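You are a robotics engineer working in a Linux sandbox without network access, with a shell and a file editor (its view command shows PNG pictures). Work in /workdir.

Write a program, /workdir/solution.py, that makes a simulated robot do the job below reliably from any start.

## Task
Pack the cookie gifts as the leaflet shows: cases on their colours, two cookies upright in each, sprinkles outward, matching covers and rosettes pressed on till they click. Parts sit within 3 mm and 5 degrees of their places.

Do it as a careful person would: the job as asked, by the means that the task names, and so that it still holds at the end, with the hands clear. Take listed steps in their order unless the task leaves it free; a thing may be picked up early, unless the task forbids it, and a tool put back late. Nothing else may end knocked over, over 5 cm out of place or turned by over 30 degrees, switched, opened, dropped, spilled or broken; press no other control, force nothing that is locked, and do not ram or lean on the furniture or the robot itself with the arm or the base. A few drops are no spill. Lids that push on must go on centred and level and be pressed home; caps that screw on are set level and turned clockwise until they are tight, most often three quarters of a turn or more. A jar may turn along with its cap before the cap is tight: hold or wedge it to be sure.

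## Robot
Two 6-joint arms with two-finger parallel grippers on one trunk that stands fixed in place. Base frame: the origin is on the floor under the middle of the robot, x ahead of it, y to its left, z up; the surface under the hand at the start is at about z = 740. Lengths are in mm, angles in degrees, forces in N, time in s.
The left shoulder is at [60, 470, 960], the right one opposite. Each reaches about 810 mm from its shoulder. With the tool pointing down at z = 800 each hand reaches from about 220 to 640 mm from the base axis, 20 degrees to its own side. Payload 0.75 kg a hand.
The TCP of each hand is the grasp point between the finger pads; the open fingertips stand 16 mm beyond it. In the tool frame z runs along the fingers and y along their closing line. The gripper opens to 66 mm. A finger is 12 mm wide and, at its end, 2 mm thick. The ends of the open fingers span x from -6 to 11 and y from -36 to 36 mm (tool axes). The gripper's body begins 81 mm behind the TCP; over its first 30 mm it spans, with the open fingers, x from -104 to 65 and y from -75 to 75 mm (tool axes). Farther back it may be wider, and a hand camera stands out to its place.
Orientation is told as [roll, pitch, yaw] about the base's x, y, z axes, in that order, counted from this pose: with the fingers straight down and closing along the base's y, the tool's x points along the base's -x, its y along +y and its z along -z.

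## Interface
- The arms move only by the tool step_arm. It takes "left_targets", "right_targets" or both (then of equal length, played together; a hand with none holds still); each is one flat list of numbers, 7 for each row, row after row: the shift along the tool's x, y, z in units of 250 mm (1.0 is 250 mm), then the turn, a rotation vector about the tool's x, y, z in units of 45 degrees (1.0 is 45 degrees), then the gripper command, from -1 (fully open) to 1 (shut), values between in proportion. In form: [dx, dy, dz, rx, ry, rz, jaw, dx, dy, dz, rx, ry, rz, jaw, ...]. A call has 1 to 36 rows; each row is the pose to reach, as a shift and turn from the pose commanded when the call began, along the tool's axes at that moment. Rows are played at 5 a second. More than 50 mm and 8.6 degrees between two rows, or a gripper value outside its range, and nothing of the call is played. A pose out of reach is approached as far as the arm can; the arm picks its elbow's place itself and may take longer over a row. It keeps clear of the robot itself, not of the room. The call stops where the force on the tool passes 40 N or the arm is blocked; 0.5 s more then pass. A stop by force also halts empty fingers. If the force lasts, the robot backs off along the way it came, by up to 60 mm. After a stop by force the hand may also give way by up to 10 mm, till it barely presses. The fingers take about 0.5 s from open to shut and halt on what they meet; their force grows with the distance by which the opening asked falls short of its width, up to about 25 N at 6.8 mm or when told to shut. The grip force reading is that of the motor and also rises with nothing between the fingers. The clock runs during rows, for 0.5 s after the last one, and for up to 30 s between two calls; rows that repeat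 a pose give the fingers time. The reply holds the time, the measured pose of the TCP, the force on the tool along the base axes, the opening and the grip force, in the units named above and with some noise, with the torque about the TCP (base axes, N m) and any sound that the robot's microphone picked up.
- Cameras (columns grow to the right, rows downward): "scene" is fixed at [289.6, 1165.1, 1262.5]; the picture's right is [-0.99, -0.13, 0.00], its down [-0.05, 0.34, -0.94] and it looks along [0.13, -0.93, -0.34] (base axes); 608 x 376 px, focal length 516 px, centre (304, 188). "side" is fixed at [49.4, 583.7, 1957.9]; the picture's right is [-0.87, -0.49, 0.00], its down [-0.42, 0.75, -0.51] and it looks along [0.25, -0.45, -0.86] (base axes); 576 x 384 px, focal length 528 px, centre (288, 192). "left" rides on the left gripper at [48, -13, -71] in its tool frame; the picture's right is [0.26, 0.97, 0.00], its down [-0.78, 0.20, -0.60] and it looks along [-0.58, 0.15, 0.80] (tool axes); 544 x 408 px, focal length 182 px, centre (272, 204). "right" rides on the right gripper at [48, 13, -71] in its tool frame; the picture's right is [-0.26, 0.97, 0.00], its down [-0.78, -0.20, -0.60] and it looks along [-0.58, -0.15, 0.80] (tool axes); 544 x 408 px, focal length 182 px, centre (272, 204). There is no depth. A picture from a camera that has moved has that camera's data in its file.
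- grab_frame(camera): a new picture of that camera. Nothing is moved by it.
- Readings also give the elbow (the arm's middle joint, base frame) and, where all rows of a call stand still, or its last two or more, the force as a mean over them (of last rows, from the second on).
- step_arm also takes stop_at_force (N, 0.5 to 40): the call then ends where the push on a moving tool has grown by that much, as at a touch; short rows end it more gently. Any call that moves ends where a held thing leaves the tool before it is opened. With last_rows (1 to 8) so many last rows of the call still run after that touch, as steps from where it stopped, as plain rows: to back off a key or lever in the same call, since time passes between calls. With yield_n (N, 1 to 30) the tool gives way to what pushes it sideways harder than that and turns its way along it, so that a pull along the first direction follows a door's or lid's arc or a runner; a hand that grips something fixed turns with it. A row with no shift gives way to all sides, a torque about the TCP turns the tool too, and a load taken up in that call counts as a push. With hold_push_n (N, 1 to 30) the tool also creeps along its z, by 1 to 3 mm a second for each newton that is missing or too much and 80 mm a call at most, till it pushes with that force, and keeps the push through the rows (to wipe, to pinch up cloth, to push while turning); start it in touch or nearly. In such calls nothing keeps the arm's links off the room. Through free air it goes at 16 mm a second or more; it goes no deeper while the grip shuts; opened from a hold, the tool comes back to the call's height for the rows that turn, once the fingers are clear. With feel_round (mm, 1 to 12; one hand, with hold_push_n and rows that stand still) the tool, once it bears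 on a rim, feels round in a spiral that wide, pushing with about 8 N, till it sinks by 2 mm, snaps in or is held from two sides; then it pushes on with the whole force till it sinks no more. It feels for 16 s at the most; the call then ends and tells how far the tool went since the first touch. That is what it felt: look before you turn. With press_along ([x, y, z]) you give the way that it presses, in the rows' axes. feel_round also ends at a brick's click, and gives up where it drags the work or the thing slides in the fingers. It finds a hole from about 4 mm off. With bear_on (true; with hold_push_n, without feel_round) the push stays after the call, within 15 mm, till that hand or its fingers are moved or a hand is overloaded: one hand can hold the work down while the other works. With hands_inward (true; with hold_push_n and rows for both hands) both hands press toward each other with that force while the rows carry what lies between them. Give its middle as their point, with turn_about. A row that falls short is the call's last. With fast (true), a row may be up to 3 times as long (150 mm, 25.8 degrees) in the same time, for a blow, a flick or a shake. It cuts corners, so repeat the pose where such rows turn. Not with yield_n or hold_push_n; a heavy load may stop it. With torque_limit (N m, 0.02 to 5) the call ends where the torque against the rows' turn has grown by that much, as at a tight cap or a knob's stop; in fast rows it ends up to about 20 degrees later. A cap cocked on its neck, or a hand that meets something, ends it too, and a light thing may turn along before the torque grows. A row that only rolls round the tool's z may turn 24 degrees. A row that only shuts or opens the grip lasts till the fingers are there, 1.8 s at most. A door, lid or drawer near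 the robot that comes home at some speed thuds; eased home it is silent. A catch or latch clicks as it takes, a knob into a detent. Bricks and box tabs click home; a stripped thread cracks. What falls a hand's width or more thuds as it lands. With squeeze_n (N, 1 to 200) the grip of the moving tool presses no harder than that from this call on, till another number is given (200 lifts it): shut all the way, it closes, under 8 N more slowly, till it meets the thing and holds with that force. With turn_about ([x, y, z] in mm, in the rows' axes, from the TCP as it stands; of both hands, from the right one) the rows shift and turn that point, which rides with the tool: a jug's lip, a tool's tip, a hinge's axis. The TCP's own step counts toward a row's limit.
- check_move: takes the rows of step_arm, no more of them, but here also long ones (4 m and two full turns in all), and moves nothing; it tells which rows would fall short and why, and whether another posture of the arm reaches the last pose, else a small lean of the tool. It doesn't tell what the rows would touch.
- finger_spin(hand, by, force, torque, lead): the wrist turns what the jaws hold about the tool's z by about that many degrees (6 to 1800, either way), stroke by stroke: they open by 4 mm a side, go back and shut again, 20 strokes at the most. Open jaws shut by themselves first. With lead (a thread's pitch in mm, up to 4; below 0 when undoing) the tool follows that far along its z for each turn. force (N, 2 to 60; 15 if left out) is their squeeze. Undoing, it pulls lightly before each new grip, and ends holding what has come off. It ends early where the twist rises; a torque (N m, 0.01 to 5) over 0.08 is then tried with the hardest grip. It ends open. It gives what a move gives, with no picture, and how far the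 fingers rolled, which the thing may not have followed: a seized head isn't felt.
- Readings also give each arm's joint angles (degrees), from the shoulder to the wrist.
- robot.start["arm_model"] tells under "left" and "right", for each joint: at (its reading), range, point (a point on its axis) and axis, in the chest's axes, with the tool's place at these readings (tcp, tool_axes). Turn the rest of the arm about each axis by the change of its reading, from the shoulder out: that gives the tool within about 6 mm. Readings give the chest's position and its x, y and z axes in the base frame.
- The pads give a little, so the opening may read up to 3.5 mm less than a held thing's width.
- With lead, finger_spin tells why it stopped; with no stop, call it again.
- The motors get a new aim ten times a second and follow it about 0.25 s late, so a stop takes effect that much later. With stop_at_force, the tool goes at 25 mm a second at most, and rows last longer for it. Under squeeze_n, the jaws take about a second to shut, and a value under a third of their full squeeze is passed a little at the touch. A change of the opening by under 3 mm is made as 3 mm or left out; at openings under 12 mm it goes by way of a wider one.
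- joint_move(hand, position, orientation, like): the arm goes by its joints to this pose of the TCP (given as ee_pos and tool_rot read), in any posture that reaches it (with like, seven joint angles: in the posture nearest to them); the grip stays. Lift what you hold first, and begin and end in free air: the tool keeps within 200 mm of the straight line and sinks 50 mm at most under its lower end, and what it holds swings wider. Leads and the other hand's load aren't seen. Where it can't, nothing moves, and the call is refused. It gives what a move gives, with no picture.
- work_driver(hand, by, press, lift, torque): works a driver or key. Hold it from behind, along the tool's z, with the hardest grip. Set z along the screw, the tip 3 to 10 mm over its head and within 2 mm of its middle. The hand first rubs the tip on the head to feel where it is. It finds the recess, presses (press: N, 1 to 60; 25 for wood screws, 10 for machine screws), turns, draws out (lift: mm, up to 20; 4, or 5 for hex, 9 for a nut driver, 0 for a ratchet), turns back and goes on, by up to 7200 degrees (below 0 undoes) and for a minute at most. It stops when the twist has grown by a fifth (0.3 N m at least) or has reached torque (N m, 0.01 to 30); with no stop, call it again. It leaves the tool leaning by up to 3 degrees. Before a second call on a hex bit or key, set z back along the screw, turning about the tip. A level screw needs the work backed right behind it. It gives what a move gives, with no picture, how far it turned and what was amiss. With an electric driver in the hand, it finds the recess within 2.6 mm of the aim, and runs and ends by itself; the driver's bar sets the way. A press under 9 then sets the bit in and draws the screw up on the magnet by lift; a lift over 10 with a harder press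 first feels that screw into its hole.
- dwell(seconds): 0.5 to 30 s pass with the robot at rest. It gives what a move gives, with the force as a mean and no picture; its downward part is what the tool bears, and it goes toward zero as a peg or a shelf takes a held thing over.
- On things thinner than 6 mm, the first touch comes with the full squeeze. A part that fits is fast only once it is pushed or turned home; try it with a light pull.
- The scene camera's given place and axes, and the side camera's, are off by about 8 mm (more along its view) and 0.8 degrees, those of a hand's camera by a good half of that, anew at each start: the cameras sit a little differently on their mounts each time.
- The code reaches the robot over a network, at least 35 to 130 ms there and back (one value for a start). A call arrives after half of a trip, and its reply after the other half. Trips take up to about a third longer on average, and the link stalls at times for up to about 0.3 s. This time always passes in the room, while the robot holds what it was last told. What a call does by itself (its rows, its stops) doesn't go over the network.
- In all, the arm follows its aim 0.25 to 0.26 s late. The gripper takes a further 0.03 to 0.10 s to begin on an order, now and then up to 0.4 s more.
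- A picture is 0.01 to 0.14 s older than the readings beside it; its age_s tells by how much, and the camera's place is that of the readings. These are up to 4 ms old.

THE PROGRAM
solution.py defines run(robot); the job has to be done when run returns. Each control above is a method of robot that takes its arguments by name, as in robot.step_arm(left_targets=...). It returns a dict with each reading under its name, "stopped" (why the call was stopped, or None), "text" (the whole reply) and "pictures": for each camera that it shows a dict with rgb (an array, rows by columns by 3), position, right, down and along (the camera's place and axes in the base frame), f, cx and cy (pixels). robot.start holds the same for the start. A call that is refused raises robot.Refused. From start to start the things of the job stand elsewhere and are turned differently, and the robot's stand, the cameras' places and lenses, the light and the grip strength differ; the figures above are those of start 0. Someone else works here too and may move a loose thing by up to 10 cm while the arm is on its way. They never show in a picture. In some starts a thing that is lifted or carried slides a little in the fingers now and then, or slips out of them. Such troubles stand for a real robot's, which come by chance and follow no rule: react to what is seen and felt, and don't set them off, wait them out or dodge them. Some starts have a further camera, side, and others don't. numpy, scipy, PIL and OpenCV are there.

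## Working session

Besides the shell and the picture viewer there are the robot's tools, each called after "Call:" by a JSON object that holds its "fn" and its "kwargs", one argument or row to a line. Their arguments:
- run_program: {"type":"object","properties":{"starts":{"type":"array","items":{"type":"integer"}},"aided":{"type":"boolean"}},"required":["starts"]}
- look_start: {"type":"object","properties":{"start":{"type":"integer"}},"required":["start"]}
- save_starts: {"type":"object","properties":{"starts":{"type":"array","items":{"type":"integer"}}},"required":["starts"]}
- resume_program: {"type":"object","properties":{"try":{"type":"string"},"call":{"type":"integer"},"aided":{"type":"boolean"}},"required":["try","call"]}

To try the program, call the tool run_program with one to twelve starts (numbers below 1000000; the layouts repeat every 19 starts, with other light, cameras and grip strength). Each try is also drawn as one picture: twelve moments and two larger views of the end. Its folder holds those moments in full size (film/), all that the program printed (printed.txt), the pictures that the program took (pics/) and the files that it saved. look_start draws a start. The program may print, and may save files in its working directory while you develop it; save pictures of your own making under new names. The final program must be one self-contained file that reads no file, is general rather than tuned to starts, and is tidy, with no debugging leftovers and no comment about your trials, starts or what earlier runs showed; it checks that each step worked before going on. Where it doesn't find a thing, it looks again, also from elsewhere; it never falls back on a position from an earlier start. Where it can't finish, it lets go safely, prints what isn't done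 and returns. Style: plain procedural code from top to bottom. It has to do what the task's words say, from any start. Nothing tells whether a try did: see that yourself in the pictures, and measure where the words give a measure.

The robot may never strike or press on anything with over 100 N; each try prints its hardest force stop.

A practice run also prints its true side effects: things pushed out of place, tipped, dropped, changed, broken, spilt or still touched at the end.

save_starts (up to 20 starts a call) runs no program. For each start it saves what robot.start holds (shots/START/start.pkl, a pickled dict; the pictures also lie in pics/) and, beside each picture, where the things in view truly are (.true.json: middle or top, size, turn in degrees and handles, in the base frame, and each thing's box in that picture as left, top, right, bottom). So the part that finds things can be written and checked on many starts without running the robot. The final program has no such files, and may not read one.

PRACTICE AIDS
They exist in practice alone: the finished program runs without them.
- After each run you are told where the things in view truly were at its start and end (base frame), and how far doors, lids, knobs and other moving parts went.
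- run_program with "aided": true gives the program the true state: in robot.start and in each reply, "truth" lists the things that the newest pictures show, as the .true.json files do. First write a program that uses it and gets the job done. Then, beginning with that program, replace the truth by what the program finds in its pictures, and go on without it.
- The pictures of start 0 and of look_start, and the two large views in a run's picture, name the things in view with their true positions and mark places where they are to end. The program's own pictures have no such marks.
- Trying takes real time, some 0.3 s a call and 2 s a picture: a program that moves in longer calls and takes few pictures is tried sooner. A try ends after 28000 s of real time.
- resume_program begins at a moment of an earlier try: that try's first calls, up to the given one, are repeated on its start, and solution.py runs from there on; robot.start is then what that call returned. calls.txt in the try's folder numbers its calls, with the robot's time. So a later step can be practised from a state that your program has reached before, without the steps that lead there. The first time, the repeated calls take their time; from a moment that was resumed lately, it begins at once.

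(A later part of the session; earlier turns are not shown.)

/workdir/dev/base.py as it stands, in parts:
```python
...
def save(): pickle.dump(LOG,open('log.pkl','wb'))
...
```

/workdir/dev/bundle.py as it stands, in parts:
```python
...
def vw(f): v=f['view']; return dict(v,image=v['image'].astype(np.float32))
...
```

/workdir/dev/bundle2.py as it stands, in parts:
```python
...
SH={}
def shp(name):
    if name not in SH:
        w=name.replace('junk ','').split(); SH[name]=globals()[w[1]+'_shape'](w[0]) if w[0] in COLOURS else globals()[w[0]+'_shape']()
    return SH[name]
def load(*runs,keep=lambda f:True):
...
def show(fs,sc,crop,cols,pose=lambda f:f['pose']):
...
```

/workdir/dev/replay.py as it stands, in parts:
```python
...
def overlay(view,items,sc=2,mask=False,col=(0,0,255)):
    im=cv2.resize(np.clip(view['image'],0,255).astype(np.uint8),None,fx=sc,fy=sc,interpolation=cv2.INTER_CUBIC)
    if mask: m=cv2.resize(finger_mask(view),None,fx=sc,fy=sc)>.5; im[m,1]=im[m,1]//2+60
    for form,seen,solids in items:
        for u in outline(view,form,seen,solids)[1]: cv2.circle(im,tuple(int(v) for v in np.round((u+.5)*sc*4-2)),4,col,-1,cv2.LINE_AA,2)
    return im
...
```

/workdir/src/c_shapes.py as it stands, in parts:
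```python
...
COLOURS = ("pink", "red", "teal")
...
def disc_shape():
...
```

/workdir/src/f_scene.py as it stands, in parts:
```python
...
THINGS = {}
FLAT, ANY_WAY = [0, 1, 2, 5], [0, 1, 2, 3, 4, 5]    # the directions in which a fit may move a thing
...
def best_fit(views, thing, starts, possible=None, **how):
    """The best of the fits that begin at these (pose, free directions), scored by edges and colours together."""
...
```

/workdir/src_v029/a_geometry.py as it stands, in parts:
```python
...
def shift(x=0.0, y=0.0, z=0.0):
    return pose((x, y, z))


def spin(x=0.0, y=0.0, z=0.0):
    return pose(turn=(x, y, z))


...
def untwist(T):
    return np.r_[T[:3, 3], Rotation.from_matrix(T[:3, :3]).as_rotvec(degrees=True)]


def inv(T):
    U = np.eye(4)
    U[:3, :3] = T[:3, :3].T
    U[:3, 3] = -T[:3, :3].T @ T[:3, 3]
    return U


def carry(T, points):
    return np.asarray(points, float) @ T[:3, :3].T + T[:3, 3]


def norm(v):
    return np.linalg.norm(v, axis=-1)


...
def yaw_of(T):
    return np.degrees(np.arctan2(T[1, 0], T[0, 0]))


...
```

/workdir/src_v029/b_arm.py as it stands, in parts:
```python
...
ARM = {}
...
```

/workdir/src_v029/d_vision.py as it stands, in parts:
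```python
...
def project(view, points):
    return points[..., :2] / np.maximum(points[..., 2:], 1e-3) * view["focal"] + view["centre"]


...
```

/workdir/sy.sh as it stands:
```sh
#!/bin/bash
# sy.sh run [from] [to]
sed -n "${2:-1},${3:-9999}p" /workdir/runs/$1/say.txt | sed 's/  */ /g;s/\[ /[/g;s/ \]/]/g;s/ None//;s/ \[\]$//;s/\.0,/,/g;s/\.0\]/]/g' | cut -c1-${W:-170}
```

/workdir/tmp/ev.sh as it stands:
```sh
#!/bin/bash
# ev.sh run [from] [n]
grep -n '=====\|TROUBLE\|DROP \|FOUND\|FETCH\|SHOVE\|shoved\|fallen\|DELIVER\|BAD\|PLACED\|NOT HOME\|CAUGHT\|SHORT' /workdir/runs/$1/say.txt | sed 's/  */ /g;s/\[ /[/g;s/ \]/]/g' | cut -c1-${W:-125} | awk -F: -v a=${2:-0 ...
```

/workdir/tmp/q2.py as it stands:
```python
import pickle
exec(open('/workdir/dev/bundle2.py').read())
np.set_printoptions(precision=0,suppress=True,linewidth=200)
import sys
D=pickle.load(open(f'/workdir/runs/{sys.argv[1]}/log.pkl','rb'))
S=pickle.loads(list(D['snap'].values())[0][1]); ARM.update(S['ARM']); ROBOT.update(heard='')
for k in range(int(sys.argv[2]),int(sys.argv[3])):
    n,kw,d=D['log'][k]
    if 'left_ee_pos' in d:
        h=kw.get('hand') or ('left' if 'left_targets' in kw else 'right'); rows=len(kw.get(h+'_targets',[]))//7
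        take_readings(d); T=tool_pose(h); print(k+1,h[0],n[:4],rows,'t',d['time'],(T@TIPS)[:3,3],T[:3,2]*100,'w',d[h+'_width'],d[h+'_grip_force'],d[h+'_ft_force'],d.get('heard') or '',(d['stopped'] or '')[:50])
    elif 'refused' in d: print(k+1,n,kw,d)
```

```bash
cd /workdir && W=135 tmp/ev.sh 030_start6 0 200 | grep -v 'n 0 BAD' | sed -n '5,60p' | uniq -f2
```

```text
49:[80] ===== 1 case teal
50:[80] SHOVE teal case [594.95 73.46] left lean 28 [-30.1 -77.35 0.]
54:[90] shoved [-12.8, 12.1, 4.7]
56:[93] FETCH teal case right cost 58 lean 42 [511.53 16.23] 97
64:[110] DELIVER teal case left lean 28 cost 31
83:[135] PLACED teal case [-0.4 0. -0.3 -0.1 0.3 -0.4] share 0.97 col 0.84 n 190
86:[135] ===== 2 case red
87:[135] DELIVER red case left lean 0 cost 1
106:[159] PLACED red case [-0.3 -0. -0.4 -0.3 -0.7 0.] share 0.97 col 0.82 n 188
117:[176] ===== 3 cookie pink
119:[185] fallen flat 1.60 any 1.69 tilt 14 [499. -188. 750.]
121:[185] FOUND cookie 3 disc [499. -187. 754.] tilt 14 true off [-0.6 3.2 -1.8] 180
123:[194] fallen flat 1.62 any 1.71 tilt 13 [499. -188. 749.]
125:[194] FOUND cookie 3 disc [499. -187. 753.] tilt 13 true off [-0.7 2.9 -1.1] 180
126:[194] FETCH cookie 3 right cost 4 lean 0 [513.86 -143.76] -166
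134:[212] DELIVER cookie 3 right lean 40 cost 12
151:[236] SHORT arm can: row 2 (row 2: the arm would meet the robot's body; short by 11.0 mm and 0.0 degrees)
153:[237] TROUBLE it found no way there; nothing moved 
157:[249] fallen flat 0.88 any 1.07 tilt 55 [358. -97. 780.]
159:[249] FOUND cookie 3 disc [361. -96. 782.] tilt 55 true off [-0.1 2.3 7.9] 73
160:[249] TROUBLE there is no way to fetch the cookie 3 
161:[249] DELIVER cookie 6 left lean 0 cost 0
192:[288] PLACED cookie 6 [-1. -0.9 0.6 -1.5 -0.8 1.9] share 0.55 col 0.76 n 179
195:[288] ===== 4 cookie teal
196:[288] DELIVER cookie 2 right lean 0 cost 1
199:[295] fit rack 1 [-0. 4.2 -0.1 0. 0. -0.4] share 0.26 col 0.73 n 269 BAD
201:[304] fit rack 1 [-0.6 28.2 -1.5 0. 0. 0.6] share 0.41 col 0.77 n 1529 BAD
202:[331] SHORT as far as the arm can: row 1 (row 1: the arm is stretched; short by 5.0 mm and 1.0 degrees)
205:[333] TROUBLE the cookie 2 has moved 
206:[333] DELIVER cookie 1 right lean 4 cost 18
207:[337] fit rack 1 [-3.3 3.7 -0.8 0. 0. -14.] share 0.18 col 0.82 n 280 BAD
208:[337] fit rack 1 [2. 0.2 -0.8 0. 0. -12.4] share 0.28 col 0.71 n 268 BAD
210:[346] TROUBLE the cookie 1 has moved 
211:[346] DELIVER cookie 4 left lean 20 cost 25
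232:[370] PLACED cookie 4 [-0.1 1.5 1.1 2.5 -0.5 2.4] share 0.68 col 0.48 n 196
235:[370] ===== 5 cookie red
236:[370] DELIVER cookie 5 left lean 0 cost 1
257:[397] PLACED cookie 5 [-0.4 -0.4 0.3 -1.7 -1.1 2.1] share 0.61 col 0.79 n 162
260:[397] ===== 6 cookie pink
261:[397] DELIVER cookie 2 right lean 24 cost 30
274:[421] fit pink case [0. -0.1 -0. 0. 0. -0.] share 0.45 col 0.51 n 117 BAD
282:[426] PLACED cookie 2 [-0.3 0.4 2.2 0.4 -1.1 -0.5] share 0.69 col 0.95 n 139
285:[426] ===== 7 cookie teal
286:[426] DELIVER cookie 1 right lean 0 cost 3
289:[432] fit rack 1 [-0.2 2.2 3.3 0. 0. 1.4] share 0.41 col 0.96 n 268 BAD
295:[447] TROUBLE the fingers missed the cookie 1 crash
300:[458] fallen flat 0.63 any 0.66 tilt 1 [625. -327. 745.]
301:[458] fit cookie 1 [-31.7 14.9 57.4 91. 52.1 91.] share 0.13 col 0.50 n 400 BAD
302:[486] fit cookie 1 [-42.2 -776.4 -297.4 126.1 -6.1 120.8] share 0.37 col 0.51 n 309 BAD
303:[495] fit cookie 1 [-42.2 -746.4 -299.6 27. 86.7 23.7] share 0.24 col 0.53 n 632 BAD
304:[523] fit cookie 1 [-41.3 -66.4 -336.9 15.8 90.1 16.5] share 0.10 col 0.57 n 350 BAD
305:[523] TROUBLE the cookie 1 is not to be found crash
308:[532] FOUND cookie 3 cookie [367. -96. 791.] tilt 0 true off [1.5 1. -0.6] 90
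309:[532] DELIVER cookie 3 right lean 0 cost 4
```

```bash
cd /workdir && W=120 ./sy.sh 030_start6 196 216;  W=120 ./sy.sh 030_start6 261 266; W=120 ./sy.sh 030_start6 286 296; cat > tmp/q4.py <<'E'
import pickle,sys
D=pickle.load(open(f'/workdir/runs/{sys.argv[1]}/log.pkl','rb')); last={}
for k,(n,kw,d) in enumerate(D['log']):
    for u in d.get('truth') or []:
        if sys.argv[2] in u['name'] and eval(sys.argv[3]):
            s=str([round(x/3)*3 for x in u['centre'][:2]])
            if s not in last: print(k+1,u['name'],u['centre'],u['yaw'],u['tilt']); last[s]=1
E
python tmp/q4.py 030_start6 'gift cookie' "u['centre'][1]<-150" | head -30
```

```text
[288] DELIVER cookie 2 right lean 0 cost 1
[293] fit rack 1 [0.1 -0.1 -0.2 0. 0. 0.3] share 0.70 col 0.94 n 340 
[293] sprinkles [0. 0.]
[295] fit rack 1 [-0. 4.2 -0.1 0. 0. -0.4] share 0.26 col 0.73 n 269 BAD
[295] fit rack 1 [-0. 4.2 -0.1 0. 0. -0.4] share 0.26 col 0.73 n 269 BAD
[304] fit rack 1 [-0.6 28.2 -1.5 0. 0. 0.6] share 0.41 col 0.77 n 1529 BAD
[331] SHORT as far as the arm can: row 1 (row 1: the arm is stretched; short by 5.0 mm and 1.0 degrees)
right j
[333] fit rack 1 [-0.9 63.2 0.6 0. 0. 0.2] share 0.53 col 0.76 n 1746 
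[333] TROUBLE the cookie 2 has moved 
[333] DELIVER cookie 1 right lean 4 cost 18
[337] fit rack 1 [-3.3 3.7 -0.8 0. 0. -14.] share 0.18 col 0.82 n 280 BAD
[337] fit rack 1 [2. 0.2 -0.8 0. 0. -12.4] share 0.28 col 0.71 n 268 BAD
[346] fit rack 1 [0.4 -35.9 1.2 0. 0. 0.1] share 0.43 col 0.82 n 1109 
[346] TROUBLE the cookie 1 has moved 
[346] DELIVER cookie 4 left lean 20 cost 25
[351] fit rack 2 [0.2 0. -0.8 0. 0. -0.3] share 0.61 col 0.76 n 365 
[351] sprinkles [0.04 0.]
[353] fit rack 2 [-0.2 0.1 0.4 0. 0. -0.3] share 0.53 col 0.69 n 336 
[353] sprinkles [0.02 0.]
[355] at grasp [-0.32 -0.31 -0.62]
[397] DELIVER cookie 2 right lean 24 cost 30
[402] fit rack 1 [0.7 -1. -1.8 0. 0. 0.7] share 0.49 col 0.84 n 344 
[402] sprinkles [0.13 0.]
[404] fit rack 1 [-0. -0.3 0. 0. 0. -0.2] share 0.47 col 0.81 n 298 
[404] sprinkles [0.16 0.]
[406] at grasp [-0.17 -0.72 0.65]
[426] DELIVER cookie 1 right lean 0 cost 3
[430] fit rack 1 [-0.5 4.7 1.1 0. 0. -0.2] share 0.44 col 0.96 n 315 
[430] sprinkles [0.14 0.]
[432] fit rack 1 [-0.2 2.2 3.3 0. 0. 1.4] share 0.41 col 0.96 n 268 BAD
[432] fit rack 1 [-0.2 2.2 3.3 0. 0. 1.4] share 0.41 col 0.96 n 268 BAD
[441] fit rack 1 [-0.4 -3.9 -0.9 0. 0. -0.1] share 0.52 col 0.89 n 876 
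[441] sprinkles [0. 0.]
[446] at grasp [-0.25 -0.16 0.34]
[447] closed 7.3 21.7
[447] TROUBLE the fingers missed the cookie 1 crash
[458] fit rack 1 [-0.1 -0.1 -0.2 0. 0. -0.] share 0.80 col 0.99 n 487 
1 gift cookie [470.0, -252.0, 780.0] -89.0 90
1 gift cookie [506.0, -252.0, 780.0] -89.0 90
1 gift cookie [542.0, -251.0, 780.0] -89.0 90
172 gift cookie [496.0, -169.0, 794.0] 14.0 110
173 gift cookie [493.0, -170.0, 774.0] 15.0 110
174 gift cookie [496.0, -180.0, 769.0] 15.0 134
176 gift cookie [498.0, -184.0, 752.0] 12.0 180
204 gift cookie [500.0, -183.0, 783.0] 12.0 179
294 gift cookie [505.0, -252.0, 781.0] -89.0 91
294 gift cookie [545.0, -251.0, 780.0] -89.0 80
296 gift cookie [532.0, -251.0, 781.0] -88.0 92
296 gift cookie [571.0, -249.0, 780.0] -88.0 80
408 gift cookie [533.0, -251.0, 810.0] -87.0 90
445 gift cookie [568.0, -249.0, 780.0] -88.0 90
```

```bash
cd /workdir && python tmp/q2.py 030_start6 426 448 | cut -c1-120; python tmp/q2.py 030_start6 404 408| cut -c1-120;  python tmp/q2.py 030_start6 292 296| cut -c1-120; grep -h '^\[[0-9]*\] closed [5-9]\.' runs/025*/say.txt | awk '{print $3,$4}' | sort -k2 -n | awk 'NR%8==1' | tr '\n' ';'
```

```text
427 r step 1 t 692.7 [371.  61. 851.] [  1.  40. -91.] w 0.0 24.8 [6.9, 11.0, -1.3]  
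428 r step 1 t 693.6 [371.  61. 852.] [  1.  40. -91.] w 19.9 0.0 [5.7, 9.2, -2.7]  
429 r step 16 t 697.4 [ 566. -254.  846.] [  -0.   -0. -100.] w 19.9 0.0 [-7.2, -2.2, 0.8]  
431 r step 4 t 699.1 [ 571. -253.  820.] [  -0.   -0. -100.] w 19.9 0.2 [-9.2, -4.7, 0.8]  
433 r step 9 t 702.3 [ 535. -251.  902.] [   8.    3. -100.] w 19.9 0.0 [11.8, 5.7, 0.2]  
434 r step 1 t 703.4 [ 534. -251.  902.] [   8.    3. -100.] w 65.9 0.1 [6.2, 2.2, -2.6]  
436 r step 16 t 707.2 [ 534. -254.  902.] [   8.    4. -100.] w 65.9 0.1 [-3.1, -1.2, 0.9]  
437 r step 1 t 708.0 [ 534. -254.  902.] [   8.    4. -100.] w 65.9 0.0 [-3.5, -1.1, 0.1]  
439 r step 16 t 711.8 [ 537. -256.  903.] [   8.    4. -100.] w 65.9 0.0 [10.4, 4.8, -0.1]  
440 r step 1 t 712.5 [ 537. -256.  903.] [   8.    4. -100.] w 65.9 0.0 [10.7, 4.7, -0.9]  
442 r step 36 t 721.5 [ 567. -253.  849.] [   0.    0. -100.] w 65.9 0.0 [0.7, 0.9, 3.0]  
443 r step 1 t 722.2 [ 567. -253.  849.] [   0.    0. -100.] w 65.9 0.0 [2.3, 0.4, 2.6]  
444 r step 1 t 723.3 [ 567. -254.  847.] [  -0.    0. -100.] w 19.7 0.1 [-2.1, -0.4, 2.5]  
445 r step 8 t 725.5 [ 567. -252.  793.] [   0.   -0. -100.] w 19.7 0.1 [1.8, 0.9, 3.3]  
446 r step 2 t 726.4 [ 568. -252.  793.] [   0.    0. -100.] w 19.7 0.1 [5.3, 2.1, -0.7]  
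447 r step 1 t 727.6 [ 568. -252.  793.] [   1.   -0. -100.] w 7.3 21.7 [-0.4, 0.6, 0.3] crash 
448 r step 1 t 728.5 [ 568. -252.  792.] [   1.    0. -100.] w 19.3 0.1 [9.7, 4.2, -1.3]  
405 r step 5 t 663.0 [ 531. -252.  795.] [  2. -41. -91.] w 19.9 0.1 [2.1, 0.8, 1.7]  
406 r step 2 t 663.9 [ 531. -253.  795.] [  2. -41. -91.] w 19.9 0.1 [7.3, 5.0, -0.5]  
407 r step 1 t 664.9 [ 531. -254.  795.] [  2. -41. -91.] w 8.0 6.7 [7.4, 5.4, 0.1]  
408 r step 6 t 666.6 [ 532. -253.  824.] [  2. -41. -91.] w 8.0 6.3 [1.4, 1.1, -5.3]  
294 r step 5 t 477.2 [ 541. -253.  784.] [  -0.   -0. -100.] w 19.9 0.1 [11.3, 4.5, -3.7]  
296 r step 31 t 485.0 [ 541. -251.  868.] [   7.    4. -100.] w 19.9 0.1 [11.1, 6.0, -1.5]  
8.2 4.1;8.0 5.1;8.0 5.7;8.0 6.0;8.0 6.2;8.0 6.3;8.1 6.4;8.0 6.6;8.0 6.8;
```

```bash
cd /workdir && python tmp/q2.py 030_start6 224 296 | grep -v '^[0-9]* l' | cut -c1-190;  W=150 ./sy.sh 030_start6 140 156; python - <<'E'
import pickle
D=pickle.load(open('/workdir/runs/030_start6/log.pkl','rb'))
print(D['log'][235][2]['text'][:900])
E
```

```text
225 r step 32 t 377.6 [366. -96. 848.] [ 77.  -1. -64.] w 53.8 6.7 [0.5, 0.7, -5.1]  
227 r step 5 t 379.5 [365. -98. 812.] [ 77.  -1. -64.] w 53.8 6.4 [-0.2, 1.1, 2.7]  
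228 r step 2 t 380.4 [365. -97. 804.] [ 77.  -1. -64.] w 53.8 6.4 [-2.2, -5.0, 3.6]  
229 r step 2 t 381.4 [365. -97. 804.] [ 77.  -0. -64.] w 53.8 6.4 [-0.7, 1.0, -0.5]  
230 r step 2 t 382.3 [365. -97. 804.] [ 77.  -0. -64.] w 53.8 6.6 [0.9, 0.4, -0.5]  
232 r step 7 t 384.6 [365. -96. 787.] [ 77.  -0. -64.] w 53.8 5.9 [-1.7, -4.7, 4.8]  
234 r step 1 t 385.8 [365. -96. 787.] [ 77.  -0. -64.] w 53.5 5.8 [-0.1, 1.1, -0.1]  
235 r step 1 t 386.7 [364. -94. 789.] [ 77.   0. -64.] w 65.5 0.0 [-0.1, 1.7, 0.1]  
236 r step 7 t 387.6 [360. -94. 790.] [ 76.   0. -64.] w 65.5 0.1 [2.7, 6.4, -5.6]  
237 joint_move {'hand': 'right', 'position': [340.42135184480225, -78.9124623431902, 804.951555078277], 'orientation': [-3.7885029338855327, 50.61981482800493, 179.45548211142517]} {'refused
238 r step 1 t 388.4 [360. -95. 790.] [ 77.   0. -64.] w 65.5 0.2 [2.9, 5.3, -5.4]  
239 r step 9 t 390.8 [397. -93. 837.] [ 76.   0. -65.] w 65.5 0.0 [-0.2, 1.4, -4.9]  
240 r step 36 t 398.6 [415. -94. 848.] [ 23.   5. -97.] w 65.5 0.0 [-3.1, -3.4, -0.1]  
241 r step 9 t 400.9 [407. -93. 869.] [   6.    6. -100.] w 65.5 0.0 [-6.8, -6.4, -0.6]  
242 r step 1 t 401.6 [407. -93. 869.] [   5.    6. -100.] w 65.5 0.1 [-5.8, -6.0, -0.9]  
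244 r step 16 t 405.5 [407. -98. 868.] [   5.    6. -100.] w 65.5 0.0 [8.4, 8.5, -1.4]  
245 r step 1 t 406.2 [407. -98. 868.] [   5.    6. -100.] w 65.5 0.1 [7.7, 7.4, -1.1]  
247 r step 17 t 410.2 [410. -98. 868.] [   5.    6. -100.] w 65.5 0.1 [7.6, 8.0, -2.7]  
248 r step 1 t 411.0 [410. -98. 868.] [   5.    6. -100.] w 65.5 0.1 [6.1, 6.5, -3.2]  
252 r step 26 t 427.5 [ 296. -490.  953.] [  -0.   -1. -100.] w 65.5 0.0 [1.7, -0.4, -4.0]  
289 r step 1 t 465.6 [ 296. -490.  956.] [   1.   -1. -100.] w 0.0 23.3 [1.0, -0.7, -1.5]  
290 r step 1 t 466.6 [ 296. -490.  956.] [   0.   -1. -100.] w 19.9 0.2 [-2.5, -0.5, -2.3]  
292 r step 20 t 475.5 [ 542. -253.  816.] [   0.   -0. -100.] w 19.9 0.0 [1.5, 1.0, 2.9]  
294 r step 5 t 477.2 [ 541. -253.  784.] [  -0.   -0. -100.] w 19.9 0.1 [11.3, 4.5, -3.7]  
296 r step 31 t 485.0 [ 541. -251.  868.] [   7.    4. -100.] w 19.9 0.1 [11.1, 6.0, -1.5]  
[224] lookouts 15 [218, 214, 188]
[226] held [-1.5 0. 0.5 -1.7 -0.8 0.7] share 0.35 col 0.70 n 110 w 53.8
[226] fit teal case [-0.5 0.7 0.3 0. 0. -0.] share 0.95 col 0.84 n 218 
[230] settled [0.21 -0.11 1.27]
[231] held [-0.2 0.3 0. -0.1 0.4 -0.4] share 0.49 col 0.65 n 113 w 53.8
[231] fit teal case [-0. -0.3 -0.1 0. -0. 0.] share 0.94 col 0.80 n 142 
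[231] OFF [17.5 0.1 0.2 0. 0.6 -0.8] [17.6 0.1 0.5 0. 0.6 -0.8]
[231] spare -0.5
[233] held [-0.5 0.7 -0.3 -1.3 -5.1 1.1] share 0.43 col 0.45 n 104 w 53.8
[233] fit teal case [-0. 0.2 -0.1 -0. 0. -0.] share 0.88 col 0.82 n 96 
[233] OFF [0. 0.4 0.1 0. 0.6 -0.9] [0.1 0.5 -0.1 0.1 0.6 -0.9]
[236] SHORT arm can: row 2 (row 2: the arm would meet the robot's body; short by 11.0 mm and 0.0 degrees)
right 
[237] TROUBLE it found no way there; nothing moved 
[249] fit stand [-0.2 1.1 0.4 0. -0. -0.4] share 0.76 col 0.74 n 1385 
[249] in slot teal case [-1.1 0. 0.8 -0.2 1.7 1.1] share 0.26 col 0.41 n 259
[249] in slot teal case [0.5 0.4 -0.3 -0.1 0.1 -0.9] share 0.40 col 0.19 n 533
time: 387.6
left_ee_pos: [260.8, 494.7, 1003.2]
left_tool_rot: [1.3, 0.0, 1.0]
left_ft_force: [0.1, -0.2, 0.6]
left_moment: [0.0, 0.02, -0.01]
left_width: 65.5
left_grip_force: 0.0
left_joint angles: [-5.7, -29.2, 0.0, 128.4, -1.4, 80.8, -4.5]
left_elbow: [-34.0, 461.1, 1250.9]
right_ee_pos: [339.5, -83.3, 796.6]
right_tool_rot: [-2.0, 50.3, -179.3]
right_ft_force: [2.7, 6.4, -5.6]
right_moment: [0.09, 0.07, 0.21]
right_width: 65.5
right_grip_force: 0.1
right_joint angles: [71.6, 35.9, 0.0, 108.6, -79.1, 46.8, -46.1]
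right_elbow: [130.8, -257.1, 1168.1]
right hand out of reach, approached as far as the arm can: row 2 (row 2: the arm would meet the robot's body; short by 11.0 mm and 0.0 degrees)
right joints allow a turn about the tool's z of: [0.0, 0.0]
chest position: [0.2, -0.1, 960.0]
chest axes: [[1.0, 0.0, 0.0], [0.0, 1.0, 0.0], [0.0, 0.0, 1.0]]
```

```bash
cd /workdir && W=125 tmp/ev.sh 030_start0 0 200 | grep -v 'n 0 BAD' | sed -n '14,75p' | uniq -f2 | grep -v fallen; python tmp/q4.py 030_start0 'red cookie case' "u['centre'][0]<400" | head; python - <<'E'
import pickle
D=pickle.load(open('/workdir/runs/030_start0/log.pkl','rb')); last=None
for k,(n,kw,d) in enumerate(D['log']):
    for u in d.get('truth') or []:
        if 'red cookie case' in u['name'] and (u['centre'][2],u['tilt'])!=last and k>150: print(k+1,u['centre'],u['tilt'],end='; '); last=(u['centre'][2],u['tilt'])
E
```

```text
133:[190] FOUND cookie 4 disc [543. -126. 752.] tilt 0 true off [2.5 4.8 -0.5] 0
136:[199] FOUND cookie 4 disc [464. -247. 794.] tilt 89 true off [-4.8 -3.4 -14.1] 90
137:[199] TROUBLE there is no way to fetch the cookie 4 
141:[208] FOUND cookie 4 disc [546. -123. 751.] tilt 0 true off [0.5 2.3 1.3] 0
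142:[208] FETCH cookie 4 right cost 16 lean 12 [518.42 -126.3] 178
146:[219] TROUBLE the fingers missed the cookie 4 
149:[230] FOUND cookie 4 disc [543. -127. 752.] tilt 0 true off [3.4 5.6 0.1] 0
150:[230] DELIVER cookie 3 left lean 0 cost 0
181:[267] PLACED cookie 3 [-0.5 0.2 1.3 -0.6 -0.8 1.8] share 0.71 col 0.55 n 228
184:[267] ===== 4 cookie teal
185:[267] DELIVER cookie 6 right lean 0 cost 1
211:[297] PLACED cookie 6 [0.6 1.2 0.3 0.5 0.3 -0.2] share 0.64 col 0.75 n 212
214:[297] ===== 5 cookie red
215:[297] DELIVER cookie 2 left lean 0 cost 1
233:[320] fit red case [-0.2 -0.1 0. 0. 0. -0.] share 0.77 col 0.23 n 114 BAD
236:[323] PLACED cookie 2 [0. 0.6 0.5 0.8 0.2 -0.3] share 0.73 col 0.38 n 208
239:[323] ===== 6 cookie pink
240:[323] DELIVER cookie 1 left lean 0 cost 3
253:[342] fit pink case [-0.2 -0.1 0. 0. 0. 0.] share 0.64 col 0.36 n 234 BAD
258:[344] fit pink case [-0. -0. 0.1 0. 0. -0.] share 0.62 col 0.32 n 194 BAD
261:[347] PLACED cookie 1 [0.2 1. 0.1 1.2 0.7 0.2] share 0.70 col 0.44 n 209
264:[347] ===== 7 cookie teal
265:[347] DELIVER cookie 5 right lean 0 cost 3
286:[372] PLACED cookie 5 [-0.6 0.9 0.9 1.5 -2.9 0.8] share 0.75 col 0.85 n 255
289:[372] ===== 8 cookie red
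292:[381] FOUND cookie 4 disc [543. -126. 752.] tilt 0 true off [3.1 5. -0.] 0
293:[381] DELIVER cookie 4 right lean 36 cost 8
297:[392] TROUBLE the fingers missed the cookie 4 
300:[404] FOUND cookie 4 disc [543. -125. 754.] tilt 0 true off [2.9 4.4 -1.9] 0
303:[413] FOUND cookie 4 disc [544. -127. 748.] tilt 0 true off [1.5 6.1 4.2] 0
304:[413] FETCH cookie 4 right cost 30 lean 8 [518.42 -126.3] -172
308:[424] TROUBLE the fingers missed the cookie 4 
311:[435] FOUND cookie 4 disc [543. -126. 753.] tilt 0 true off [2.7 4.6 -1.] 0
314:[444] FOUND cookie 4 disc [544. -130. 754.] tilt 0 true off [2.4 9.2 -1.6] 0
315:[444] FETCH cookie 4 right cost 14 lean 8 [518.42 -126.3] -175
319:[453] TROUBLE the fingers missed the cookie 4 
322:[464] FOUND cookie 4 disc [543. -127. 751.] tilt 0 true off [2.8 5.7 1.] 0
325:[473] FOUND cookie 4 disc [546. -128. 750.] tilt 0 true off [-0.3 6.8 1.6] 0
326:[473] FETCH cookie 4 right cost 16 lean 12 [518.42 -126.3] -169
330:[485] TROUBLE the fingers missed the cookie 4 
333:[496] FOUND cookie 4 disc [545. -130. 754.] tilt 0 true off [1.1 8.7 -1.8] 0
336:[505] FOUND cookie 4 disc [542. -127. 752.] tilt 0 true off [3.6 5.7 -0.2] 0
337:[505] DELIVER cookie 4 right lean 36 cost 8
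341:[515] TROUBLE the fingers missed the cookie 4 
344:[527] FOUND cookie 4 disc [544. -126. 752.] tilt 0 true off [2.7 8.5 0.] 0
347:[536] FOUND cookie 4 disc [545. -127. 752.] tilt 0 true off [2.3 8.6 -0.5] 0
348:[536] DELIVER cookie 4 right lean 36 cost 8
351:[541] TROUBLE the cookie 4 has moved 
153 red cookie case [280.0, -50.0, 811.0] -91.0 0
155 red cookie case [340.0, -1.0, 792.0] -91.0 1
157 red cookie case [342.0, 0.0, 786.0] -91.0 1
152 [584.0, -53.0, 791.0] 0; 153 [280.0, -50.0, 811.0] 0; 155 [340.0, -1.0, 792.0] 1; 156 [340.0, -1.0, 786.0] 1; 160 [341.0, 0.0, 777.0] 6; 162 [341.0, 1.0, 776.0] 7; 
```

```bash
cd /workdir && W=130 ./sy.sh 030_start0 100 146 | grep -v 'held\|settled'; python tmp/q2.py 030_start0 156 163 | cut -c1-130
```

```text
[139] DELIVER red case right lean 28 cost 35
[143] fit red case [1.5 0.4 -1.4 0. 0. 0.1] share 0.91 col 0.78 n 188 
[145] fit red case [-0.3 -0.1 0.2 0. 0. 0.1] share 0.97 col 0.74 n 188 
[148] at grasp [-0.13 0.01 0.81]
[149] closed 49.6 10.9
[152] lookouts 15 [120, 106, 92]
[154] fit stand [0.4 0.2 0.9 -0. -0. 0.] share 0.61 col 0.97 n 239 
[159] fit stand [0. 0.4 -0. -0. 0. -0.1] share 0.59 col 0.62 n 422 
[159] OFF [-0.3 -0.1 12.8 -0.2 0.6 -0.4] [-0.3 0.3 12.8 -0.2 0.6 -0.3]
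[159] true [4. -0.9 28.] yaw 0.0 tilt 1
[159] spare -0.5
[161] fit stand [0. -0. -0. 0. 0. 0.] share 0.59 col 0.57 n 417 
[161] OFF [0.6 0.8 3.3 -0.3 3.8 -0.1] [0.6 0.8 3.3 -0.3 3.8 -0.1]
[161] true [3. -0.9 19.] yaw 0.0 tilt 6
[164] PLACED red case [1.6 0.9 1.4 -0.2 2.7 0.1] share 0.91 col 0.75 n 192
[164] true [2. -1. 18.] yaw 0.0 tilt 7
[164] fit red case [2.5 1.1 0.4 0. 0. -0.1] share 0.86 col 0.74 n 188 
[168] fit rack 2 [-0.2 -0.5 -2.3 0. 0. 0.2] share 0.62 col 0.97 n 494 
[168] sprinkles [0.01 0.]
[170] fit rack 2 [0.1 0.1 -0.7 0. 0. -0.3] share 0.52 col 0.93 n 414 
[170] sprinkles [0.01 0.]
[172] at grasp [-0.58 0.75 0.32]
[173] closed 8.0 5.2
[181] LAID [555.78 -94.44] 
[181] ===== 3 cookie pink
[190] fallen flat 1.29 any 1.24 tilt 96 [454. -221. 793.]
[190] fit cookie 4 [-17.2 2.3 36.2 95.4 75. 66.8] share 0.58 col 0.71 n 588 
[190] FOUND cookie 4 disc [543. -126. 752.] tilt 0 true off [2.5 4.8 -0.5] 0
[199] fallen flat 1.28 any 1.40 tilt 89 [468. -247. 794.]
[199] fit cookie 4 [67.4 126.4 45.8 91.1 45.1 85.6] share 0.63 col 0.77 n 301 
[199] FOUND cookie 4 disc [464. -247. 794.] tilt 89 true off [-4.8 -3.4 -14.1] 90
[199] TROUBLE there is no way to fetch the cookie 4 
[208] fit rack 2 [0.5 0. 2.8 0. 0. 0.6] share 0.68 col 0.93 n 1318 
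[208] fallen flat 1.22 any 1.26 tilt 88 [462. -251. 797.]
[208] fit cookie 4 [-142.3 27.2 -52. -91.1 7.3 -39.4] share 0.51 col 0.70 n 260 
[208] FOUND cookie 4 disc [546. -123. 751.] tilt 0 true off [0.5 2.3 1.3] 0
[208] FETCH cookie 4 right cost 16 lean 12 [518.42 -126.3] 178
[211] fit cookie 4 [1.3 3.3 -3.7 0. 0. 7.2] share 0.52 col 0.63 n 143 
[213] fit cookie 4 [-0.5 0.3 -0.4 0. 0. 3.2] share 0.62 col 0.61 n 136 
[219] at grasp [-0.07 -0.35 -6.53]
[219] TROUBLE the fingers missed the cookie 4 
157 r step 2 t 250.1 [342.  -2. 789.] [  2.  47. -88.] w 49.6 10.8 [2.8, 3.6, -0.9]  
158 r step 2 t 251.1 [342.  -3. 789.] [  2.  46. -89.] w 49.6 11.1 [0.7, 1.0, -2.7]  
160 r step 6 t 253.0 [341.  -1. 779.] [  2.  47. -88.] w 49.7 11.3 [-1.1, -2.0, 6.2]  
162 r step 1 t 254.1 [341.  -1. 777.] [  2.  47. -88.] w 65.6 0.0 [-0.5, -0.9, 2.5]  
163 r step 7 t 256.1 [340. -26. 827.] [  1.  47. -88.] w 65.6 0.2 [4.7, 8.0, -4.3]  
```

```bash
cd /workdir && cat > tmp/v1.py <<'E'
exec(open('/workdir/dev/bundle2.py').read())
fs=load('030_start0',keep=lambda f:f['n'] in(154,159,164))
for f in fs: print(f['n'],f['name'],round(f['score'],2),f['pose'][:3,3].round(1))
a=[f for f in fs if f['n']==154 and f['name']=='stand'][-1:]; b=[f for f in fs if f['n']==159 and f['name']=='stand'][-1:]
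show([a,b],2,(60,0,480,408),2)
E
python tmp/v1.py; W=130 ./sy.sh 030_start0 1 99 | grep 'stand\|PLACED\|OFF\|true' | tail -22
```

```text
154 red case 1.67 [279.1 -50.1 799.7]
154 stand 1.58 [341.4  -2.9 749.6]
159 red case 1.64 [341.5  -3.2 774.3]
159 stand 1.21 [341.8  -2.9 749.5]
164 red case 1.66 [340.9  -1.3 762.8]
164 red case 1.61 [340.7  -0.4 761.9]
[102] OFF [1.2 -0.2 10.7 -0.3 -0.7 0.] [0.9 -0.2 10.5 -0.3 -0.7 0.]
[102] true [-92. 0.4 25.] yaw 0.0 tilt 1
[105] fit stand [0.3 0.1 0. 0. 0. 0.] share 0.97 col 0.89 n 296 
[105] OFF [0. -0.5 11.1 -0.3 -0.6 -0.] [-0.3 -0.5 11. -0.3 -0.6 -0.]
[105] true [-92. 0.4 26.] yaw 0.0 tilt 1
[107] fit stand [-0. 0. 0. 0. 0. 0.] share 0.92 col 0.89 n 318 
[107] OFF [0.6 -0.3 -0.2 -0.3 -0.7 0.1] [0.7 -0.3 -0.2 -0.3 -0.7 0.1]
[107] true [-91. 0.4 14.] yaw 0.0 tilt 1
[110] PLACED pink case [0.9 0. -0.4 0.6 -0.5 -0.] share 0.97 col 0.90 n 198
[110] true [-91. 0.4 14.] yaw 0.0 tilt 0
[124] fit stand [2. -0.1 -0.5 -0. 0. -0.] share 0.94 col 0.94 n 339 
[131] fit stand [-0.1 0.1 0.2 -0. 0. -0.] share 0.95 col 0.73 n 324 
[131] OFF [0.2 -1.1 10.6 -0.4 -0.2 0.3] [0.1 -1.1 10.4 -0.4 -0.2 0.3]
[131] true [92. 1.6 25.] yaw 0.0 tilt 0
[134] fit stand [-0.1 -0.3 0.1 -0. 0. 0.] share 0.95 col 0.71 n 328 
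[134] OFF [0.4 0.1 11.7 -0.1 0. 0.] [0.3 -0.2 11.6 -0.1 0. 0.]
[134] true [92. 0.6 26.] yaw 0.0 tilt 0
[136] fit stand [-0.1 0.2 0.2 0. 0. -0.] share 0.94 col 0.73 n 281 
[136] OFF [0.8 1.1 -0.1 0.1 -0.5 -0.1] [0.7 1.2 -0.3 0.1 -0.5 -0.1]
[136] true [91. -0.4 14.] yaw 0.0 tilt 1
[139] PLACED teal case [1. 0.7 -0.5 -1.3 -1.1 -0.1] share 0.95 col 0.81 n 198
[139] true [91. -0.4 14.] yaw 0.0 tilt 0
```

View /workdir/tmp/a.png

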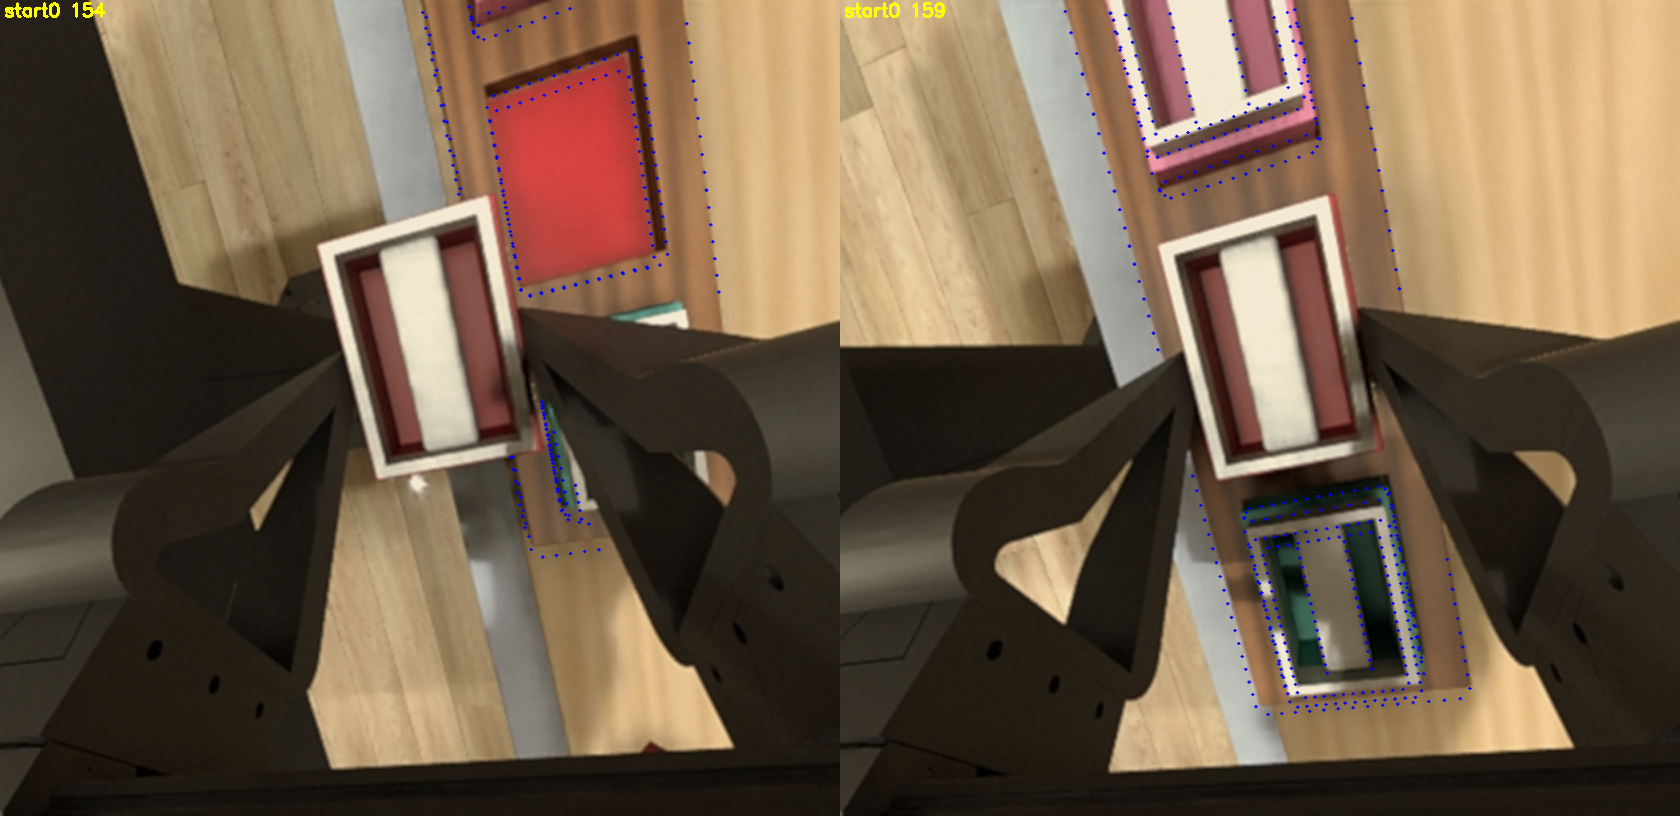

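```bash
cd /workdir && cat > tmp/s1.py <<'E'
import glob,re,numpy as np
np.set_printoptions(precision=1,suppress=True,linewidth=200)
R={}
for f in sorted(glob.glob('/workdir/runs/02[259]*/say.txt')+glob.glob('/workdir/runs/03*/say.txt')):
    L=open(f).read().split('\n'); spare=None
    for i,l in enumerate(L):
        if ' spare ' in l: spare=float(l.split()[-1])
        if ' OFF ' in l: off=np.array(re.findall(r'\[([^\]]*)\]',l)[2].split(),float)
        if ' PLACED ' in l and spare is not None:
            kind='case' if 'case' in l else 'cookie' if 'cookie' in l else None
            p=np.array(re.findall(r'\[([^\]]*)\]',l)[1].split(),float)
            if kind: R.setdefault(kind,[]).append((f.split('/')[-2],np.r_[off[2]-min(spare,3),abs(off[4]),np.hypot(*off[:2]),np.linalg.norm(p[:3]),np.linalg.norm(p[3:]),p[2],spare]))
for k,v in R.items():
    A=np.array([x[1] for x in v]); print(k,len(A),'cols: z-spare tilt xy | far turned z spare'); print(np.percentile(A,[5,50,90,97,100],axis=0))
    for j in (0,1):
        for i in np.argsort(-A[:,j])[:4]: print('  ',v[i][0],A[i])
E
python tmp/s1.py; cat > tmp/s2.py <<'E'
exec(open('/workdir/dev/bundle2.py').read())
import glob,sys,time
np.set_printoptions(precision=1,suppress=True,linewidth=200)
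def say(*a): pass
tot={}
for r in sys.argv[1:]:
    try: fs=load(r,keep=lambda f:not f['held'] and f['kind'] in('stand','case','rack'))
    except Exception as e: print(r,e); continue
    seen=set()
    for f in fs:
        if (f['n'],f['name']) in seen or f['score']<.9: continue
        seen.add((f['n'],f['name'])); v=vw(f); THINGS.clear()
        ARM[v['hand']]=dict(offset=0,mount=inv(v['tool'])@v['camera']); view_tool=lambda v:v['tool']
        for k,(P,b) in f['things'].items():
            THINGS[k]=dict(name=k,kind=k.split()[-1] if k.split()[0] in COLOURS else k.split()[0],shape=shp(k),pose=P,base=b,free=FLAT,sure=True)
        t=THINGS[f['name']]
        a=best_fit([v],t,[(f['pose'],FLAT)],reach=2)
        if a['share']>.9: continue
        ring=[spin(z=w)@shift(4.5)@spin(z=-w) for w in range(0,360,60)]
        b=best_fit([v],t,[(a['pose']@s,FLAT) for s in ring]); d=untwist(inv(a['pose'])@b['pose'])
        tot[f['kind']]=tot.get(f['kind'],0)+1
        if b['score']>a['score']+.02 and norm(d[:2])>1.5: print(r[-11:],f['n'],f['name'],len(f['kids']),'%.2f %.2f -> %.2f %.2f'%(a['share'],a['colour'],b['share'],b['colour']),d[[0,1,2,5]])
print(tot)
E
(python tmp/s2.py 030_start0 030_start5 029_start0 029_start3 > tmp/o1.txt 2>&1 & python tmp/s2.py 030_start25 029_start5 029_start6 029_start29 029_start34 > tmp/o2.txt 2>&1; wait); cat tmp/o1.txt tmp/o2.txt | cut -c1-110
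```

```text
case 64 cols: z-spare tilt xy | far turned z spare
[[-0.1  0.   0.2  0.5  0.3 -0.7 -0.5]
 [ 0.6  0.3  0.7  0.8  0.8  0.  -0.5]
 [ 1.1  0.7  1.4  1.3  1.8  0.3 -0.5]
 [ 2.   1.6  1.6  1.5  2.   0.7 -0.5]
 [ 3.8  3.8  1.7  2.3  2.7  1.4  0.3]]
   030_start0 [ 3.8  3.8  1.   2.3  2.7  1.4 -0.5]
   030_start25 [ 2.7  3.6  1.5  1.3  0.8 -0.6 -0.5]
   030_start5 [ 1.9  0.2  1.1  1.1  0.9 -0.  -0.5]
   025_start25 [ 1.3  0.   0.8  0.8  0.  -0.  -0.5]
   030_start0 [ 3.8  3.8  1.   2.3  2.7  1.4 -0.5]
   030_start25 [ 2.7  3.6  1.5  1.3  0.8 -0.6 -0.5]
   025_start28 [ 0.3  1.3  1.1  0.5  0.9 -0.4 -0.5]
   025_start34 [ 1.1  1.1  0.9  1.3  1.  -0.7 -0.5]
cookie 121 cols: z-spare tilt xy | far turned z spare
[[-0.2  0.   0.2  0.6  0.5 -0.4 -0.5]
 [ 0.5  0.2  0.8  1.4  1.3  0.8 -0.5]
 [ 1.8  0.6  1.7  2.1  2.9  1.6 -0.5]
 [ 3.2  0.7  2.5  2.4  3.9  2.  -0.5]
 [ 4.7  1.1  4.9  3.4  4.1  2.4 -0.5]]
   029_start5 [ 4.7  0.1  1.8  0.6  1.2  0.6 -0.5]
   030_start6 [ 3.6  0.3  4.9  0.6  3.3 -0.5 -0.5]
   030_start5 [ 3.5  0.1  1.4  1.8  0.5  1.3 -0.5]
   025_start35 [ 3.3  0.   1.1  1.5  1.9 -0.1 -0.5]
   030_start5 [-0.2  1.1  1.1  0.9  0.2  0.9 -0.5]
   030_start5 [ 0.3  1.   0.9  0.9  1.7  0.2 -0.5]
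   029_start29 [ 1.7  0.9  0.2  1.7  1.5  1.7 -0.5]
   030_start25 [ 3.1  0.8  1.9  1.4  0.7  1.2 -0.5]
030_start0 154 stand 2 0.60 0.97 -> 0.86 0.97 [-4.6  0.1 -0.2 -0. ]
030_start0 159 stand 2 0.60 0.59 -> 0.89 0.73 [-3.4 -0.  -0.6  0. ]
030_start0 161 stand 2 0.59 0.58 -> 0.84 0.70 [-4.7 -0.  -0.6 -0. ]
029_start3 295 rack 1 1 0.61 0.88 -> 0.65 0.96 [-2.8 -0.3  0.6 -0.4]
029_start3 490 teal case 2 0.65 0.50 -> 0.80 0.88 [-2.7 -4.9 -0.5 -0.1]
029_start3 768 red case 3 0.52 0.97 -> 0.58 0.97 [ 1.   1.6 -1.2  1.8]
{'stand': 33, 'case': 127, 'rack': 48}
030_start25 330 red case 1 0.30 0.50 -> 0.44 0.57 [-1.5  0.6  2.2  0.1]
029_start6 138 teal case 0 0.30 0.67 -> 0.93 0.72 [ 1.7 -4.6 -0.  11.6]
029_start6 368 pink case 3 0.37 0.68 -> 0.51 0.76 [-2.8  0.2  0.5  0. ]
029_start6 378 pink case 3 0.48 0.68 -> 0.57 0.94 [ 4.9 -1.2  0.1  0.1]
029_start29 115 stand 1 0.85 0.83 -> 0.95 0.83 [2.2 0.8 1.3 0.1]
029_start29 432 teal case 1 0.52 0.38 -> 0.60 0.44 [ 1.  -1.2  0.5 -1. ]
{'stand': 37, 'rack': 50, 'case': 128}
```

```bash
cd /workdir; grep -n 'share"\] < 0.6' src/*.py; W=130 ./sy.sh 030_start0 289 345 | grep 'fit cookie\|at grasp\|closed\|FETCH\|DELIVER'; python - <<'E'
import pickle
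D=pickle.load(open('/workdir/runs/030_start0/log.pkl','rb'))
S=pickle.loads(D['snap'][min(D['snap'])][1]); print(S['THINGS']['board']['pose'][:3,3].round(1))
E
```

```text
src/f_scene.py:122:    if fit["share"] < 0.6:
src/i_handling.py:97:    if fit["share"] < 0.65:
[381] fit cookie 4 [-0.2 -0.6 0.2 0. -0. 0.3] share 0.50 col 0.70 n 551 
[381] DELIVER cookie 4 right lean 36 cost 8
[384] fit cookie 4 [-7.9 -0.1 -7.6 -0. -0. -0.9] share 0.60 col 0.73 n 147 
[386] fit cookie 4 [3.2 0.6 0.8 -0. 0. -0.8] share 0.52 col 0.66 n 144 
[392] at grasp [-0.11 0.27 -8.75]
[404] fit cookie 4 [4.6 -1. 8.7 -0. -0. -0.] share 0.49 col 0.72 n 548 
[413] fit cookie 4 [-1.5 1.6 -6.1 0. 0. 72.6] share 0.51 col 0.75 n 586 
[413] FETCH cookie 4 right cost 30 lean 8 [518.42 -126.3] -172
[417] fit cookie 4 [1.7 0. -1.3 0. 0. 2.3] share 0.74 col 0.59 n 310 
[419] fit cookie 4 [-0.2 0.4 0.1 0. 0. -0.2] share 0.71 col 0.53 n 296 
[424] at grasp [0.44 0.73 -4.02]
[435] fit cookie 4 [-2.5 -2. 6.3 0. 0. -75.2] share 0.50 col 0.70 n 555 
[444] fit cookie 4 [-0.7 4.5 0.6 0. 0. 39.7] share 0.49 col 0.71 n 541 
[444] FETCH cookie 4 right cost 14 lean 8 [518.42 -126.3] -175
[447] fit cookie 4 [-6.9 -1.4 -4.7 0. 0. -2.2] share 0.55 col 0.74 n 141 
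[449] fit cookie 4 [0.7 0. -1.9 0. 0. -0.1] share 0.58 col 0.71 n 138 
[453] at grasp [-0.2 -0.26 -6.18]
[464] fit cookie 4 [4.6 -1.5 4. 0. 0. -35.6] share 0.57 col 0.71 n 553 
[473] fit cookie 4 [-3.2 0.9 -0.5 0. 0. 74.2] share 0.45 col 0.79 n 575 
[473] FETCH cookie 4 right cost 16 lean 12 [518.42 -126.3] -169
[476] fit cookie 4 [-2.3 1.7 -4.6 0. 0. -4.2] share 0.61 col 0.62 n 147 
[478] fit cookie 4 [0.3 0.7 -0.3 0. 0. 0.8] share 0.54 col 0.58 n 143 
[485] at grasp [-1.09 0.2 -7.92]
[496] fit cookie 4 [4.4 -2.8 8.3 0. 0. 0.3] share 0.53 col 0.73 n 581 
[505] fit cookie 4 [-1.9 -3.4 -1.5 0. 0. -70.9] share 0.49 col 0.72 n 556 
[505] DELIVER cookie 4 right lean 36 cost 8
[508] fit cookie 4 [-8. -0.8 -7.2 0. 0. -1.7] share 0.58 col 0.73 n 149 
[510] fit cookie 4 [1.5 0.7 2.3 0. 0. 2.6] share 0.53 col 0.72 n 139 
[515] at grasp [0.31 -0.12 -6.2]
[527] fit cookie 4 [4.7 -0.2 4.7 0. 0. 0.3] share 0.47 col 0.76 n 548 
[464.5 -25.7 748. ]
```

```bash
cd /workdir && cat > tmp/v1.py <<'E'
exec(open('/workdir/dev/bundle2.py').read())
fs=load('030_start0',keep=lambda f:f['n'] in(384,386,417,447) and f['name']=='cookie 4')
SH['cookie 4']=disc_shape(); o=[]
for n in (384,417):
    f=[f for f in fs if f['n']==n][-1]; v=vw(f); print(n,f['pose'][:3,3].round(1),round(yaw_of(f['pose'])))
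    c=project(v,carry(inv(v['camera']),f['pose'][:3,3])).astype(int)
    for it in ([],[(SH['cookie 4'],inv(v['camera'])@f['pose'],f['solids'])]):
        im=overlay(v,it,3) if it else cv2.resize(v['image'].astype(np.uint8),None,fx=3,fy=3,interpolation=cv2.INTER_CUBIC)
        o.append(im[3*(c[1]-55):3*(c[1]+55),3*(c[0]-55):3*(c[0]+55)])
Image.fromarray(np.hstack(o)).save('/workdir/tmp/a.png')
E
python tmp/v1.py
```

```text
384 [ 550.8 -126.3  740.2] 177
417 [ 543.9 -128.7  742.3] -109
```

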